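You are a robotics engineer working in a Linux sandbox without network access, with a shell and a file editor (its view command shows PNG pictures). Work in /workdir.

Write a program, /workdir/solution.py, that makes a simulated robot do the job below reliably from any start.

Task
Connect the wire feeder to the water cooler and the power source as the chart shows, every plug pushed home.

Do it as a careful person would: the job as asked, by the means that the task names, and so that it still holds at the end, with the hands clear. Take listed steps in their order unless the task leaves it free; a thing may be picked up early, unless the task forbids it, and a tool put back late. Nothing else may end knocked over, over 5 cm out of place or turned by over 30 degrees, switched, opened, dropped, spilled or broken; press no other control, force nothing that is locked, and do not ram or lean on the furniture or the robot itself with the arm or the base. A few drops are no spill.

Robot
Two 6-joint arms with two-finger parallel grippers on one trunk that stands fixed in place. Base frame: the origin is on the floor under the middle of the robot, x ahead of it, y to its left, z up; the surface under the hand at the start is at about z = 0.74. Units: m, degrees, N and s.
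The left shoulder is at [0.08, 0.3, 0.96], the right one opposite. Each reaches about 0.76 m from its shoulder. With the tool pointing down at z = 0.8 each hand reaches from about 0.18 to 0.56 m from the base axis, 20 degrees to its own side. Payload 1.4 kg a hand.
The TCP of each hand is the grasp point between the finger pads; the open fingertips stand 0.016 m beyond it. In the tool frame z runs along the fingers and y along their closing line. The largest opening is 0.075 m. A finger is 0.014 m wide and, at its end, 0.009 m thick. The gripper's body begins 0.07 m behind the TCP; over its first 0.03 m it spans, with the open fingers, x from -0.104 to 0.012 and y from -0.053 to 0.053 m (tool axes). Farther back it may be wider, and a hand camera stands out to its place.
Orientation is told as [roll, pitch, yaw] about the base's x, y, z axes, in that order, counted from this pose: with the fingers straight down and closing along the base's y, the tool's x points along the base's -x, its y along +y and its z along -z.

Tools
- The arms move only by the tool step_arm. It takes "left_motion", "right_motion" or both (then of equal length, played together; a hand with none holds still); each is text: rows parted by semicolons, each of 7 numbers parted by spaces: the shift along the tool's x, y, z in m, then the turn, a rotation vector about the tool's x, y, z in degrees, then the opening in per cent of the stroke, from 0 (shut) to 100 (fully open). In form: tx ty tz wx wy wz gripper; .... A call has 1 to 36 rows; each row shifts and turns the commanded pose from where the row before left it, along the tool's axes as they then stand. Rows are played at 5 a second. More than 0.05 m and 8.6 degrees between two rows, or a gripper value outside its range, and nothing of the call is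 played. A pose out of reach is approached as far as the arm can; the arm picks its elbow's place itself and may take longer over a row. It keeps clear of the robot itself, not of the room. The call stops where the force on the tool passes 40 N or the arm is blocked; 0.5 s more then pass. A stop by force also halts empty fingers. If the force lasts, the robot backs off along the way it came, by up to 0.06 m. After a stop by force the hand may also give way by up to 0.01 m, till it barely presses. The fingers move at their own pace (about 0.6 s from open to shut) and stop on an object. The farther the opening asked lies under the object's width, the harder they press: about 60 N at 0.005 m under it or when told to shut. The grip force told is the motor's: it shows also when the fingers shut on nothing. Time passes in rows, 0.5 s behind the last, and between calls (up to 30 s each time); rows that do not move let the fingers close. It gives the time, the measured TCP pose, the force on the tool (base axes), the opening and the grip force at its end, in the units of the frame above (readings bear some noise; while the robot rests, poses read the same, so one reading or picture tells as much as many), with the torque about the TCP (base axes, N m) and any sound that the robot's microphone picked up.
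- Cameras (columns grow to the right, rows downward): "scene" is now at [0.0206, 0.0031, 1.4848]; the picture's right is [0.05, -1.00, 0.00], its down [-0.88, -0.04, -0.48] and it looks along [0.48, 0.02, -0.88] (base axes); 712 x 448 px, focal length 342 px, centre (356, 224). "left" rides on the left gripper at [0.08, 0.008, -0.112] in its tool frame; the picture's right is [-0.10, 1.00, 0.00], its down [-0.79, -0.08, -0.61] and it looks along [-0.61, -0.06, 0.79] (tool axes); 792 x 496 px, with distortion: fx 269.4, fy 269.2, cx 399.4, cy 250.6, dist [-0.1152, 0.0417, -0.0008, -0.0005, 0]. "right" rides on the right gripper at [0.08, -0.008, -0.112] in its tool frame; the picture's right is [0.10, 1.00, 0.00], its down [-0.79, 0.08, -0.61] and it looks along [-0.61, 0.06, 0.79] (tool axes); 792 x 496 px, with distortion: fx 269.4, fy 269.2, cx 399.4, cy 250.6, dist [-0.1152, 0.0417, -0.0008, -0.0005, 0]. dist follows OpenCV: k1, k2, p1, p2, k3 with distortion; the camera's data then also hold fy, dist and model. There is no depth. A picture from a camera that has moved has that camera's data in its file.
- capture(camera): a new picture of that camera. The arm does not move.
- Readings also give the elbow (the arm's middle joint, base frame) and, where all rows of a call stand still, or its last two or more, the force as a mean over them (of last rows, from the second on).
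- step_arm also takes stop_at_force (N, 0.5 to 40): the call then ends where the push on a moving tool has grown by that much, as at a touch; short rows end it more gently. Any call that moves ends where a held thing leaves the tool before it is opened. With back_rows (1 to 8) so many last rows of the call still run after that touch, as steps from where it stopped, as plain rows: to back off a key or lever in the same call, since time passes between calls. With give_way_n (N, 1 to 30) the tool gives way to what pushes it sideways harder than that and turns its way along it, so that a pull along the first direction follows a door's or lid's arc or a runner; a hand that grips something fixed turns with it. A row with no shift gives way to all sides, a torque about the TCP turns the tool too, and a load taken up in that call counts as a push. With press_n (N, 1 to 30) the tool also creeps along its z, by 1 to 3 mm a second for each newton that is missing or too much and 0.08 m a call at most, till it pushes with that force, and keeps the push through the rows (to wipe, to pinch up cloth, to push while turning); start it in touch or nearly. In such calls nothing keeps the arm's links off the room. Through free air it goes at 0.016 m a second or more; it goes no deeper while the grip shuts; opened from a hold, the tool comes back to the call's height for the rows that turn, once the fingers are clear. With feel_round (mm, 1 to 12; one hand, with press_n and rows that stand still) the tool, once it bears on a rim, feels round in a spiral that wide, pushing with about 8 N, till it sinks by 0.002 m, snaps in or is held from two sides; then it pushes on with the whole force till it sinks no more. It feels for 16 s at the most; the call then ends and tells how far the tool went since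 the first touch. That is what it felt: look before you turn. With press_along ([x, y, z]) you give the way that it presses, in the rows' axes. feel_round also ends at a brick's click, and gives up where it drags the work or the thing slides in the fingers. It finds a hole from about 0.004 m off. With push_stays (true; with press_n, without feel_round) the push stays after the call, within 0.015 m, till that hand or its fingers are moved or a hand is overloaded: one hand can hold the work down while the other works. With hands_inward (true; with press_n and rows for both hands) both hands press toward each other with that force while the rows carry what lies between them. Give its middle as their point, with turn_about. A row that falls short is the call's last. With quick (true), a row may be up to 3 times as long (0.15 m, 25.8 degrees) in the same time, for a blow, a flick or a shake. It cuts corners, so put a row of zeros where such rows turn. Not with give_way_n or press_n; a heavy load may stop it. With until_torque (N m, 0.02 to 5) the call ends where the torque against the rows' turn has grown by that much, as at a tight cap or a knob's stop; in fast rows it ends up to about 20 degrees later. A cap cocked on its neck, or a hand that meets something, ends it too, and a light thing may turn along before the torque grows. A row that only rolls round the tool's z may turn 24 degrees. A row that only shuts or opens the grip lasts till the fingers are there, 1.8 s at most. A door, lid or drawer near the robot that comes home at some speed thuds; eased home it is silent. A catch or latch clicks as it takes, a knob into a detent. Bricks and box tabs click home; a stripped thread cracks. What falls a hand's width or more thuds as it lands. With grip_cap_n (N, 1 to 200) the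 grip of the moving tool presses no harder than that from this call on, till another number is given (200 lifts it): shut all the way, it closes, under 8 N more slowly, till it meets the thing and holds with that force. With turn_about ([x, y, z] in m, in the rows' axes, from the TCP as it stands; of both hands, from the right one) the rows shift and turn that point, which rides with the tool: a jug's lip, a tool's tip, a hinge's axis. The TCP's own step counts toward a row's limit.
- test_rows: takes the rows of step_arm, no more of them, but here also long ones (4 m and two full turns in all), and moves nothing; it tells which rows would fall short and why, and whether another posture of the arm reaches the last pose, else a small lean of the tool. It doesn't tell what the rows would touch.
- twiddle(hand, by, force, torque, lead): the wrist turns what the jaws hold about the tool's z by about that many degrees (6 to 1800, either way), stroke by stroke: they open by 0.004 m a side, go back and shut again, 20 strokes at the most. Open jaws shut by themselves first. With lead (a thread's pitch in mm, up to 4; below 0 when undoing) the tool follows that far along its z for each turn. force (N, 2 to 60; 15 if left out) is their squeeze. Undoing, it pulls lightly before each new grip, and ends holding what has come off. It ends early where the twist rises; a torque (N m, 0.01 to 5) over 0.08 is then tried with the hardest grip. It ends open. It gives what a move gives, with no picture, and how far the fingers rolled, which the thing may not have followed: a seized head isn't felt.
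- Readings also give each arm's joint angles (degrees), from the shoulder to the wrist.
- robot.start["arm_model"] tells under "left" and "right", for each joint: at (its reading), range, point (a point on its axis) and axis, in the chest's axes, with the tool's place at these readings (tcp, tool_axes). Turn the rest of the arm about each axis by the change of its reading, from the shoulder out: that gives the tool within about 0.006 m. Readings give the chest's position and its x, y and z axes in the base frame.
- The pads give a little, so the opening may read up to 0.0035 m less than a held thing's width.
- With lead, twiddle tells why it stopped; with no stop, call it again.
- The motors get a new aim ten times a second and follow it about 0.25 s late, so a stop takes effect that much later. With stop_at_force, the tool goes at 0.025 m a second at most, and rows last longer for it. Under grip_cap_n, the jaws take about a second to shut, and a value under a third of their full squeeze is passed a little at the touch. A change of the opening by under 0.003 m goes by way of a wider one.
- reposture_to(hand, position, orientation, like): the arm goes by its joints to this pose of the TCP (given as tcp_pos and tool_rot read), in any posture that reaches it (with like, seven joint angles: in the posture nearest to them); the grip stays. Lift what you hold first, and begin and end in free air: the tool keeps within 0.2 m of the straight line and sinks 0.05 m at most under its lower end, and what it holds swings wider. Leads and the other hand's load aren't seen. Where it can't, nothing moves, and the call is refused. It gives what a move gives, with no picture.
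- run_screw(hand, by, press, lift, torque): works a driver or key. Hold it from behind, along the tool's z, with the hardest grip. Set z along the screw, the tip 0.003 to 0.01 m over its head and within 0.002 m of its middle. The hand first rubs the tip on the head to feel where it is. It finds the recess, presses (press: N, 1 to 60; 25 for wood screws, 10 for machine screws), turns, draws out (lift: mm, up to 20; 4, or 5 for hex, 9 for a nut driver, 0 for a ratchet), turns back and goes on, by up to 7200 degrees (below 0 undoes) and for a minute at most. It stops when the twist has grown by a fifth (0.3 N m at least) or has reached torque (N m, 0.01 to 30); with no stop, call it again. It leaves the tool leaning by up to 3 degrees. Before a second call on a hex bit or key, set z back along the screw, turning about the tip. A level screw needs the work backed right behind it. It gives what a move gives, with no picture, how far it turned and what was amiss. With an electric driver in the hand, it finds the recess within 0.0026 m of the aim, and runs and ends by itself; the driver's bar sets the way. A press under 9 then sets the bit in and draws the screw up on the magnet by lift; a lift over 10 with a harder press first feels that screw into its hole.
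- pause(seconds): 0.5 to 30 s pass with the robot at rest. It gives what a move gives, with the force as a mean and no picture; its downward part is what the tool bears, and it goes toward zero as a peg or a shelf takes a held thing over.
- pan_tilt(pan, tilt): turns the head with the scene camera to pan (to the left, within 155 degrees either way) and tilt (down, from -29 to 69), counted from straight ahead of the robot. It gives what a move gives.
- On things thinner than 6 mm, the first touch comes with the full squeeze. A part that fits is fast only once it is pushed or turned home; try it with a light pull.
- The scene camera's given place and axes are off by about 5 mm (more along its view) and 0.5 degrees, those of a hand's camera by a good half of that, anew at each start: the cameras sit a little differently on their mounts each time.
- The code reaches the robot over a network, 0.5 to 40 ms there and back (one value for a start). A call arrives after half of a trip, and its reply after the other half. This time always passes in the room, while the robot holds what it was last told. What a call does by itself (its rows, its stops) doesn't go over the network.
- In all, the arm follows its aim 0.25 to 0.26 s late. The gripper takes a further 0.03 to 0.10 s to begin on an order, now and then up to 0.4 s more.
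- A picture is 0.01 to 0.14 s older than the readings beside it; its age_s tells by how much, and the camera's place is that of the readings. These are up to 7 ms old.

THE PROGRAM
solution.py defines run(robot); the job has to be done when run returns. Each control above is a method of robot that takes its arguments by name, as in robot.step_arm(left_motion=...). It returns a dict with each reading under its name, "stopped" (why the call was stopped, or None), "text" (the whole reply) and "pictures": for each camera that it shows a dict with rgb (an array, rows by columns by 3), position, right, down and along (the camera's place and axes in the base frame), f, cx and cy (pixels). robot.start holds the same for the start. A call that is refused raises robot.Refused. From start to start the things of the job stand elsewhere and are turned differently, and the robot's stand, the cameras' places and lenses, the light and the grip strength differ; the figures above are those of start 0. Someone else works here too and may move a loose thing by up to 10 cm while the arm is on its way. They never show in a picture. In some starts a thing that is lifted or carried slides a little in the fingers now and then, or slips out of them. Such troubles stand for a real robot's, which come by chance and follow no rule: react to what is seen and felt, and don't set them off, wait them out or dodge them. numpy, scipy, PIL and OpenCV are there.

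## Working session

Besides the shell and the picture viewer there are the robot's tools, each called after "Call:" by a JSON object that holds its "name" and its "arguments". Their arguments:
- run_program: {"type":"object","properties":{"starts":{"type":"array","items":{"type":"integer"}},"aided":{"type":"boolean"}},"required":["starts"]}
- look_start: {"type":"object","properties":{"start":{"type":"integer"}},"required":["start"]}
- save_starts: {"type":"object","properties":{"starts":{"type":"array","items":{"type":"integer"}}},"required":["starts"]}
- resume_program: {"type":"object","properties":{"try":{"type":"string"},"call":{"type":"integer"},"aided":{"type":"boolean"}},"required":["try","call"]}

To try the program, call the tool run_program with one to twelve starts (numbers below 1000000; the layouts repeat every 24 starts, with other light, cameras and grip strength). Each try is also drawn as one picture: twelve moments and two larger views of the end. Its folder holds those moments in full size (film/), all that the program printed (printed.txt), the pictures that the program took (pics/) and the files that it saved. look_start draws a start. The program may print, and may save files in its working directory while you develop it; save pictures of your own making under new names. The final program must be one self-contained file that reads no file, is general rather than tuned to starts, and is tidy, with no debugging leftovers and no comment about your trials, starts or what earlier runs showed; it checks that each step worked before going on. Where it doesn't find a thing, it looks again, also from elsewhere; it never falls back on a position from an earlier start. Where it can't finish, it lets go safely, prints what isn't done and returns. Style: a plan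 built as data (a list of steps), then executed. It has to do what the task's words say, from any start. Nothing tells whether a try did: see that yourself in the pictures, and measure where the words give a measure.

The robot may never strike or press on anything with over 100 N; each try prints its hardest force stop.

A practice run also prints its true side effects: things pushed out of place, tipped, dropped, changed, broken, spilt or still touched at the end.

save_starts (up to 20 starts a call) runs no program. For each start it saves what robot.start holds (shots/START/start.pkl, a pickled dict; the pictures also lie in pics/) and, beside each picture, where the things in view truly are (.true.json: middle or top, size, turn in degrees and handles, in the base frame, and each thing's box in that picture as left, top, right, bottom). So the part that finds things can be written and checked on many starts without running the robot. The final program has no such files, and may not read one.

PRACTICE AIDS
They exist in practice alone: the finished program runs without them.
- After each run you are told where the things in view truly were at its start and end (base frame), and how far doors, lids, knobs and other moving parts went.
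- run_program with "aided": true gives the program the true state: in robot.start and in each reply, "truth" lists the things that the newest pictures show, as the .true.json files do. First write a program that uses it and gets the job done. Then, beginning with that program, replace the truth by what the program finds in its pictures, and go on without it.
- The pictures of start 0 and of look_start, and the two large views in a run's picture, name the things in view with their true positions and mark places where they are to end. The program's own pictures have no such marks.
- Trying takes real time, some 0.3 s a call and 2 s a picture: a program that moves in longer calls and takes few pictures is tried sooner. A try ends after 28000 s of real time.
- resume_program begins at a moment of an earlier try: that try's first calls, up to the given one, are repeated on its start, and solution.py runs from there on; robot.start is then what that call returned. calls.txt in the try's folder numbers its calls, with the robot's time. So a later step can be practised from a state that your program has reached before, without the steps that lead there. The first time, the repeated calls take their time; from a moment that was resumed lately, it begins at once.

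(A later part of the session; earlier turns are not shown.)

```bash
cd /workdir; cat src/p3_calib.py; cat dev/sm.py dev/off.py dev/f.sh dev/tr.py dev/mont.py; ls runs | tail -12
```

```text
# ------------------------------------------------------------------------------ machines and calibration


def panel_edges(design):
    """The dark-to-bright edges on a front panel, as pairs of points in the panel's frame."""
    def circle(u, v, radius, count):
        angle = 2 * np.pi * (np.arange(count)[:, None] + [0, 0.01]) / count
        return on_panel(np.stack([u + radius * np.cos(angle), v + radius * np.sin(angle)], -1))

    def line(*corners):
        return outline(on_panel(corners), 8 * MM)

    across, low, high = design.screws
    edges = [circle(u, v, RING_RADIUS / MM, 24) for u, v in design.sockets.values()]
    edges += [circle(u, v, 3.3, 8) for u in (-across, across) for v in (low, high)]
    edges += [line((a, c), (b, c), (b, d), (a, d), (a, c)) for a, b, c, d in design.prints]
    a, b, c, _ = design.band
    edges.append(line((a, c), (b, c)))
    if design.paint:
        edges.append(line((a, c), (b, c), (b, -39), (a, -39), (a, c))[round((b - a) / 8):])
    return np.vstack(edges)


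def panel_probes(design, from_above):
    """Points on a machine, in its panel's frame, by the look that they have."""
    probes = {look: [] for look in ("blue", "red", "green", "ink", "paper")}
    for colour, place in design.sockets.items():
        if colour != "grey":
            probes[colour if colour != "black" else "ink"] += list(on_panel(place + grid((-9, 9), (-9, 9))))
    a, b, c, d = design.band
    probes["ink"] += list(on_panel(grid(np.linspace(a + 6, b - 6, 6), [c + 3, d - 3])))
    probes["paper"] += list(on_panel(grid(np.linspace(a + 15, b - 15, 5), [-29])))
    probes["paper"] += list(on_panel(grid([a + 8, b - 8], [30, 70])))
    if from_above and design.paint:
        half = design.width / 2 - 0.02
        probes[design.paint] += list(grid((0.02, 0.08, 0.14), (-half, half), [design.top - SOCKET_ROW]))
    return {look: np.array(points) for look, points in probes.items() if points}


EDGES = {name: panel_edges(design) for name, design in MACHINES.items()}


def machine_match(view, name, evidence, panels):
    """How much the picture looks like a machine with its panel at these poses in the camera's frame."""
    total = 0
    for look, points in panel_probes(MACHINES[name], view.camera == "scene").items():
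        uv, inside = view.pixels(panels.points(points))
        total = total + (sample(evidence[look], uv) * inside).sum(-1)
    return total


class Calibration:
    """A Kalman filter for the machines' places and for the errors of the cameras and the joints.

    An arm's errors are those of its six joints, and that of its hand's place in the first posture.
    """

    SLOTS = {"cooler": slice(0, 3), "feeder": slice(3, 6), "power": slice(6, 9), "scene": slice(9, 15),
             "left": slice(15, 24), "right": slice(24, 33)}
    MACHINE_SPREAD = [0.02, 0.02, 5 * DEG]
    SCENE_SPREAD = [0.004, 0.004, 0.008, 0.6 * DEG, 0.6 * DEG, 0.6 * DEG]
    ARM_SAG = [0, 0.5 * DEG, 0.7 * DEG, 0, 0, 0, 0.001, 0, -0.002]
    ARM_SPREAD = [0.5 * DEG, 0.5 * DEG, 0.6 * DEG, 3 * DEG, 2 * DEG, 3.5 * DEG, 0.003, 0.003, 0.003]
    ARM_TILT = spin(1, -0.9 * DEG)
    PICTURE_SPREAD = [0.0012] * 3 + [0.35 * DEG] * 3
    MOUNT_SPREAD = np.array([0.003, 0.003, 0.005, 0.2 * DEG, 0.2 * DEG, 0.2 * DEG])

    def __init__(self, first_tools, mounts):
        self.first_tool = dict(first_tools)
        self.first_joints = {side: backward(side, tool) for side, tool in first_tools.items()}
        self.told_mount, self.mount = dict(mounts), dict(mounts)
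        self.state = np.r_[np.zeros(15), self.ARM_SAG * 2]
        self.covariance = np.diag(np.square(self.MACHINE_SPREAD * 3 + self.SCENE_SPREAD + self.ARM_SPREAD * 2))

    def panel(self, name, state=None):
        x, y, heading = (self.state if state is None else state)[self.SLOTS[name]]
        return level(x, y, SOCKET_ROW, heading)

    def socket(self, name, colour):
        """The socket's mouth; x points into it."""
        return self.panel(name) @ Pose(on_panel(MACHINES[name].sockets[colour]), np.eye(3))

    def stand(self, side, state=None):
        """The frame in which an arm's model holds."""
        error = (self.state if state is None else state)[self.SLOTS[side]]
        hand = forward(side, self.first_joints[side] + error[:6]).at
        return Pose(self.first_tool[side].at + error[6:] - self.ARM_TILT @ hand, self.ARM_TILT)

    def true_joints(self, side, read, state=None):
        return backward(side, read) + (self.state if state is None else state)[self.SLOTS[side]][:6]

    def read_joints(self, side, q):
        return q - self.state[self.SLOTS[side]][:6]

    def tool(self, side, q, state=None):
        return self.stand(side, state) @ forward(side, q)

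    def joints(self, side, tool):
        return backward(side, self.stand(side).inverse() @ tool)

    def true_tool(self, side, read, state=None):
        return self.tool(side, self.true_joints(side, read, state), state)

    def read_tool(self, side, tool):
        return forward(side, self.read_joints(side, self.joints(side, tool)))

    def balls(self, side, q, opening):
        centres, radii = arm_balls(side, q, opening)
        return self.stand(side).points(centres), radii

    def camera(self, view, state=None):
        side = view.camera
        if side == "scene":
            return view.read.nudged((self.state if state is None else state)[self.SLOTS[side]])
        return self.true_tool(side, view.read @ self.told_mount[side].inverse(), state) @ self.mount[side]

    def fit_mount(self, view, opening):
        """Finds where a hand's camera really sits from the outline of its open fingers."""
        finger = outline(FINGER_OUTLINE + [0, opening / 2, 0], 3.5 * MM)
        edges = np.vstack([finger[:, ::-1], finger * [1, -1, 1]])
        told = self.told_mount[view.camera]

        def edges_at(x):
            mount = told.nudged(x)
            return (edges - mount.at) @ mount.axes

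        fits = [fit_edges(view, edges_at, np.diag(self.MOUNT_SPREAD ** -2), np.r_[x, y, 0, 0, 0, 0], (8, 6, 4, 3, 2))
                for x, y in grid((-0.002, 0.002), (-0.002, 0.002))]
        x, _, matched, _ = max(fits, key=lambda fit: fit[2])
        if matched > 0.6 * len(edges):
            self.mount[view.camera] = told.nudged(x)
        return matched > 0.6 * len(edges)

    def find_machines(self, view):
        """Looks anew, in the head camera's picture, for each machine that is not where it is thought to be."""
        evidence = view.evidence(view.robot, 0.2)
        into_camera = view.pose.inverse()
        shares = []
        for name, way in (("feeder", 0), ("cooler", 1), ("power", -1)):
            def panel_at(x):
                return into_camera @ level(x[..., 0], x[..., 1], SOCKET_ROW, x[..., 2])

            def score(x):
                return machine_match(view, name, evidence, panel_at(x))

            def fitted(place):
                x, _, matched, _ = fit_edges(view, lambda x: panel_at(place + x).points(EDGES[name]),
                                             np.diag(np.power(self.MACHINE_SPREAD, -2)), np.zeros(3), (4, 3, 2, 2), view.robot)
                return matched / len(EDGES[name]), place + x

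            slot = self.SLOTS[name]
            share = fitted(self.state[slot])[0]
            if share < 0.6:
                starts = self.places_beside_feeder(name, way) if way else grid(
                    np.arange(0.2, 0.75, 0.012), np.arange(-0.55, 0.55, 0.015), np.arange(-60, 61, 8) * DEG)
                best = starts[np.argsort(-score(starts))[:60]]
                guesses = [climb(score, some, [0.008, 0.008, 3 * DEG])[0] for some in (best, *best[::12])]
                better, place = max(map(fitted, guesses), key=lambda fit: fit[0])
                if better > 1.2 * share:
                    share, self.state[slot] = better, place
                    self.covariance[slot], self.covariance[:, slot] = 0, 0
                    self.covariance[slot, slot] = np.diag(np.square(self.MACHINE_SPREAD))
            shares.append(share)
        return shares

    def places_beside_feeder(self, name, way):
        feeder = self.panel("feeder")
        apart = (MACHINES["feeder"].width + MACHINES[name].width) / 2
        near = grid(np.arange(-0.12, 0.12, 0.008), way * (apart + np.arange(0, 0.18, 0.008)), np.arange(-24, 25, 4) * DEG)
        return np.column_stack([feeder.points(near * [1, 1, 0])[:, :2], near[:, 2] + feeder.heading])

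    def update(self, view, hidden, wide=False):
        """Fits the panels in a picture. On success the picture's pose and the calibration are corrected."""
        spread = np.array(self.PICTURE_SPREAD) * (0.3 if view.camera == "scene" else 3 if wide else 1)
        prior = np.diag(np.r_[np.zeros(33), spread ** 2])
        prior[:33, :33] = self.covariance
        view.pose = self.camera(view)
        shown = {}
        for name, edges in EDGES.items():
            panel = self.panel(name)
            facing = unit(panel.points(edges[:, 0]) - view.pose.at) @ panel.ahead > 0.2
            shown[name] = edges[facing & (view.project(panel.points(edges[:, 0]))[1] | wide)]
        if sum(len(edges) for edges in shown.values()) < 40:
            return False

        def camera_at(x):
            return self.camera(view, self.state + x[:33]).nudged(x[33:])

        def edges_at(x):
            back = camera_at(x).inverse()
            return np.vstack([(back @ self.panel(name, self.state + x[:33])).points(edges)
                              for name, edges in shown.items()])

        start = self.rough_fit(view, camera_at, prior) if wide else np.zeros(39)
        spans = (4, 3, 3, 2, 2) if view.camera == "scene" else (10, 8, 6, 4, 3, 2, 2)
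        x, information, matched, visible = fit_edges(view, edges_at, np.linalg.inv(prior), start, spans, hidden)
        if matched < max(30, 0.4 * visible) or x @ np.linalg.solve(prior, x) > 60:
            return False
        view.pose = camera_at(x)
        self.state = self.state + x[:33]
        self.covariance = np.linalg.inv(information)[:33, :33] + np.diag([0.0003 ** 2] * 33)
        return True

    def rough_fit(self, view, camera_at, prior):
        """A first guess for update from the panels' colours, while the joints' errors are still unknown."""
        back = view.pose.inverse()
        changes = [back @ camera_at(1e-5 * e) for e in np.eye(39)]
        slope = np.array([np.r_[change.at, turn_vector(change.axes)] for change in changes]).T / 1e-5
        root = np.linalg.cholesky(slope @ prior @ slope.T)
        evidence = view.evidence(view.robot, 0.2)

        def score(x):
            cameras = view.pose.nudged(x @ root.T).inverse()
            return (sum(machine_match(view, name, evidence, cameras @ self.panel(name)) for name in MACHINES)
                    - 0.3 * (x ** 2).sum(1))

        best, _ = climb(score, 1.3 * RANDOM.normal(size=(3000, 6)), 0.35, rounds=9, brood=40)
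        return prior @ slope.T @ np.linalg.solve(root.T, best)

    def boxes(self, seated):
        """The machines with their handles and knobs, and the plugs that sit in them."""
        boxes = []
        for colour, name in seated:
            lead = LEADS[colour]
            boxes.append(Box(self.socket(name, colour), (lead.pin - lead.length, -lead.radius, -lead.radius),
                             (0, lead.radius, lead.radius)))
        for name, design in MACHINES.items():
            panel, half, top = self.panel(name), design.width / 2, design.top - SOCKET_ROW
            boxes.append(Box(panel, (0, -half, -0.1), (design.depth, half, top)))
            boxes.append(Box(panel, (0.04, -0.015, top), (design.depth - 0.04, 0.015, top + 0.045)))
            for knob in on_panel(design.knobs) if design.knobs else ():
                boxes.append(Box(panel, knob - [0.022, 0.017, 0.017], knob + [0, 0.017, 0.017]))
        return boxes


"""compact log: sm.py run [from_call [to_call]]"""
import sys,re,glob
C='-c' in sys.argv; A=[a for a in sys.argv if a!='-c']
for d in sorted(glob.glob('/workdir/runs/'+A[1])):
    lo=int(A[2]) if len(A)>2 else 0; hi=int(A[3]) if len(A)>3 else 1e9
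    print('#####',d.split('/')[-1],end=''); 
    for l in open(d+'/log.txt'):
        m=re.match(r'\[(\d+) (\d+)s\] (.*)',l)
        if not m:
            if 'sol.py' in l or 'Error' in l: print('\n',l.rstrip()[-60:],end='')
            continue
        n,t,s=int(m[1]),m[2],m[3].strip()
        if not lo<=n<=hi: continue
        if s.startswith('=='): w=s.split(); print(f'\n{w[1]} {t}s:',end='')
        elif s.startswith('hold'): print(f' [{n}]',re.sub(r' match| l4[678]| s(53|50|62)\b| r0| l0','',s[5:].split(' T(')[0]),end='')
        elif s.startswith('BLIND'): print(' blind',end='')
        elif s.startswith('nohold'): print(f' [{n}] NOHOLD',end='')
        elif s.startswith('draw'): print(' draw',end='')
        elif s.startswith('down'): print(' down',end='')
        elif s.startswith('carry') and C: print(' >'+s[6:],end='')
        elif s.startswith('shut'):
            z=float(re.search(r'tool err \[([^\]]*)\]',s)[1].split()[2])
            if z>3.5: print(f' high{z:.0f}',end='')
        elif s.startswith('!!'): print(' !!',s.split(': ',1)[-1].replace('the force on the tool passed its limit at','').replace('a move was stopped in','')[:48].split('(the')[0]+';',end='')
        elif s.startswith('push'): w=s.split(); print(f' push{w[1]}{n}'+(f' roll{w[3]}' if w[3]!='0' else ''),end='')
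        elif s.startswith('tips'): print(f' x{s.count("[")}',end='')
        elif s.startswith('| heard'): print(' '+s[9:].upper().replace('SNAP','ok'),end='')
        elif s.startswith('| stopped') and ('touch' in s or 'grown' in s or 'push' in s): print(' touch',end='')
        elif 'out of reach' in s: print(' SHORT',end='')
    print()
"""offline: the whole job with ideal arms and a follow-the-leader rope. off.py [-v] starts"""
import sys; sys.path.insert(0,'/workdir/dev')
from e1 import *
import sol, harness as H, pickle, time, re
V='-v' in sys.argv
STEP=0.01
class FB:
    def __init__(s,W): s.W=W; s.im={}
    def plugs(s,lead):
        c=[k for k in LEADS if LEADS[k] is lead][0]; return [(s.W.plug(c,e),0.7) for e in (0,1) if (c,e) not in s.W.fixed]
    def sighting(s,lead,plug,match):
        c=[k for k in LEADS if LEADS[k] is lead][0]; r=s.W.rope[c]
        if np.linalg.norm(r[0]-plug.at[:2])>0.01: r=r[::-1]
        on=np.arange(lead.pin+0.014,lead.length-0.004,0.008); behind=np.r_[on,lead.length+SPINE_STEP*np.arange(1,37)]
        S=np.arange(len(r))*STEP; f=lambda b:np.stack([np.interp(b,S,r[:,0]),np.interp(b,S,r[:,1])],-1)
        p=f(behind); d=f(behind-0.01)-f(behind+0.01)
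        p[:len(on)]=plug.at[:2]-on[:,None]*plug.ahead[:2]; d[:len(on)]=plug.ahead[:2]
        return Sighting(plug,match,level(p[:,0],p[:,1],TABLE+np.where(behind<lead.length,lead.radius,lead.cable_radius),np.arctan2(d[:,1],d[:,0])),behind,np.ones(len(behind),bool),s)
    def lost_ends(s,lead): return []
    def shows(s,look,points):
        if look not in s.im:
            im=-np.ones((1000,1000),np.float32)
            for c in LEADS:
                if LEADS[c].look==look: cv2.polylines(im,[np.rint(s.W.rope[c]*500+[200,500]).astype(np.int32)],False,1.0,5)
            s.im[look]=im
        return sample(s.im[look],points[...,:2]*500+[200,500])
    clutter=Bench.clutter; ends=Bench.ends
    def lies_on(s,u,uc,l,lc):
        k=lambda x:[c for c in LEADS if LEADS[c] is x][0]
        return distances(uc[:,:2],lc[:,:2]).min()<0.004 and list(CHART).index(k(u))<2<=list(CHART).index(k(l))
class World:
    def __init__(s,n,job):
        T={}
        for cam in('scene','left','right'):
            for t in truth(n,cam): T[(t['name'],tuple(np.round(t.get('centre',[0]),2)))]=t
        F=job.calibration.panel('feeder'); s.rope={}; s.fixed={}
        for c,l in LEADS.items():
            ps=sorted([np.array(k[1][:2]) for k in T if k[0]==c+' plug'],key=lambda p:-p@F.axes[:2,1])
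            if len(ps)<2: ps=[ps[0]+0.52*F.axes[:2,1],ps[0]]
            m=(ps[0]+ps[-1])/2; d=unit(ps[-1]-ps[0]); N=round((CABLE_LENGTH+2*l.length)/STEP)+1
            s.rope[c]=m+(np.arange(N)-(N-1)/2)[:,None]*STEP*d
    def fine(s,c): r=s.rope[c]; return np.vstack([r,(r[1:]+r[:-1])/2])
    def plug(s,c,e):
        r=s.rope[c][::1-2*e]; d=r[0]-r[6]; return level(*r[0],TABLE+LEADS[c].radius,np.arctan2(d[1],d[0]))
    def drag(s,c,e,spine,behind):
        r=s.rope[c][::1-2*e]; k=max(round(behind/STEP)+3,9)
        r[:k]=spine.at[:2]+(behind-np.arange(k)*STEP)[:,None]*unit(spine.ahead[:2])
        if (c,1-e) in s.fixed:
            a,b=r[k-1].copy(),r[-9].copy(); ta=unit(r[k-1]-r[k-2]); tb=unit(r[-8]-r[-9]); t=np.linspace(0,1,len(r)-9-k+2)[:,None]; L=len(t)*STEP*1.1
            r[k-1:-8]=(2*t**3-3*t**2+1)*a+(t**3-2*t**2+t)*L*ta+(3*t**2-2*t**3)*b+(t**3-t**2)*L*tb
        else:
            for i in range(k,len(r)): r[i]=r[i-1]+STEP*unit(unit(r[i]-r[i-1])+0.15*unit(r[i-1]-r[i-2]))
class Out(list):
    def append(s,x):
        if V: print(f'[{time.process_time():.0f}]',x,end=', ',flush=True)
        else: list.append(s,x)
def run(n):
    class R: Refused=Exception
    r=R(); r.start=pickle.load(open(f'/workdir/shots/{n}/start.pkl','rb')); job=Job(r); H.JOB[0]=job; job.arms=list(SIDES)
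    job.look('scene',r.start['pictures']['scene']); st=true_state(n); job.calibration.state[:9]=np.where(st!=0,st,job.calibration.state[:9]); W=World(n,job); out=Out(); B=job.body; rows=[0]
    for s in SIDES: B.read[s]=forward(s,PARKED)
    def end(h):
        if not hasattr(h.sighting,'e'): h.sighting.e=int(np.linalg.norm(W.rope[h.colour][0]-h.sighting.plug.at[:2])>0.02)
        return h.sighting.e
    def play(paths,**k):
        for poses in zip(*paths.values()):
            rows[0]+=1
            for s,p in zip(paths,poses):
                a=B.read[s]
                for t in (0.33,0.66,1):
                    B.read[s]=B.aim[s]=a.toward(p,t); h=job.holds.get(s)
                    W.fixed={**{(c,int(own_side(c,m)=='right')):1 for c,m in job.seated},**{(x.colour,end(x)):1 for x in job.holds.values()}}
                    if h: W.drag(h.colour,end(h),job.tool(s)@h.in_hand,h.behind)
    B.play=play; cur=[None]
    def grip(s,o): B.grip[s]=o; B.opening[s]=o or 2*cur[0].radius-0.002
    B.set_grip=grip
    job.look=lambda *a,**k:None
    def bench(cam):
        W.fixed={**{(c,int(own_side(c,m)=='right')):1 for c,m in job.seated},**{(x.colour,end(x)):1 for x in job.holds.values()}}; return FB(W)
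    job.bench=bench
    def aim(h): end(h); cur[0]=h; out.append(H.hs(h).split(' match')[0] if V else H.hs(h)[:2]); return h
    job.aim_again=aim
    def push(p): job.glide(p.side,p.tool_at(job.holds[p.side].lead.pin*INWARD/MM)); out.append('IN')
    Push.run=push
    go=job.go
    def go2(goals):
        if V and set(goals)&set(job.holds): out.append('>'+' '.join(H.ts(s,t) for s,t in goals.items()))
        go(goals)
    job.go=go2
    pd=job.put_down
    def pd2(h):
        if V: out.append('down%s(%.0f|%.0f)'%(h.side[0].upper(),job.place_for(h).merit*1e3,job.place_for(h,True).merit*1e3) if h.machine else 'down')
        pd(h)
    job.put_down=pd2
    ds=job.draw_straight; job.draw_straight=lambda h:(out.append('draw'),ds(h))
    sol.MOVES=12; sol.print=lambda *a:out.append('!!'+a[0][-14:])
    t=time.process_time()
    for a,*d in make_plan()[1:13]:
        if a!='uncover': out.append(('\n  ' if V else '| ')+d[0])
        getattr(job,a)(*d)
    print(n,len(job.seated),f'{time.process_time()-t:.0f}s rows {rows[0]}',(', ' if V else ' ').join(out),flush=True)
for n in sys.argv[1:]:
    if n!='-v': run(int(n))
sed -E 's/\[[0-9]+\] //g; s/ r0//g; s/ h7//g; s/ s(53|50|62) l4.//g'
"""tr.py run colour from to : true places (feeder frame) at each capture"""
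import sys,glob,pickle; sys.path.insert(0,'/workdir/dev')
import harness as H; from sol import *
run,col,lo,hi=sys.argv[1],sys.argv[2].split(','),int(sys.argv[3]),int(sys.argv[4]); d='/workdir/runs/'+run
L=pickle.load(open(d+'/log.pkl','rb')); job,_=H.load(sorted(glob.glob(d+'/snap_*'))[6]); F=job.calibration.panel('feeder').inverse()
for n,name,kw,r in L:
    if lo<=n<=hi and name=='capture':
        out=[]
        for t in r['truth']:
            if t['name'].split()[0] in col and 'centre' in t:
                p=F.points([t['centre']])[0]; out.append(f"{t['name'][:3]}{'P' if 'plug' in t['name'] else '~'} {-p[0]*100:.0f}/{p[1]*100:+.0f} h{(t['centre'][2]-TABLE)*100:.0f}")
        print(n,kw['camera'],' | '.join(out))
import sys,pickle; sys.path.insert(0,'/workdir/dev')
from sol import *
tiles=[]
for n in map(int,sys.argv[1:]):
    class R: pass
    r=R(); r.start=pickle.load(open(f'/workdir/shots/{n}/start.pkl','rb')); job=Job(r); C=job.calibration; v=job.view('scene',r.start['pictures']['scene']); C.find_machines(v)
    F=C.panel('feeder'); s=0.0018
    yy,xx=np.meshgrid(np.arange(0.6,-0.6,-s),np.arange(0.02,-0.34,-s))
    p=F.points(np.stack([xx,yy,0*xx],-1).reshape(-1,3)).reshape(xx.shape+(3,)); p[...,2]=TABLE+0.006
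    uv,_=v.project(p); im=cv2.remap(v.rgb,uv.astype(np.float32),None,cv2.INTER_CUBIC).clip(0,255).astype(np.uint8)
    cv2.putText(im,str(n),(5,25),0,0.8,(255,255,0),2); tiles.append(im)
while len(tiles)%2: tiles.append(0*tiles[0])
cv2.imwrite('/workdir/dev/g.png',np.vstack([np.hstack(tiles[i:i+2]) for i in range(0,len(tiles),2)])[...,::-1])
022_start7
023_start5
024_start0
024_start1
024_start19
024_start2
024_start20
024_start3
024_start4
024_start5
024_start7
024_start9
```

```bash
cd /workdir; python3 dev/mont.py 0 1 2 3 4 5 6 7 8 9 10 11 2>&1 | tail -3; cp dev/g.png dev/g1.png; python3 dev/mont.py 12 13 14 15 16 17 18 19 20 21 22 23 2>&1 | tail -3;  cp dev/g.png dev/g2.png; python3 -c "
from PIL import Image
print(Image.open('dev/g1.png').size)"
```

```text
(1334, 1206)
```

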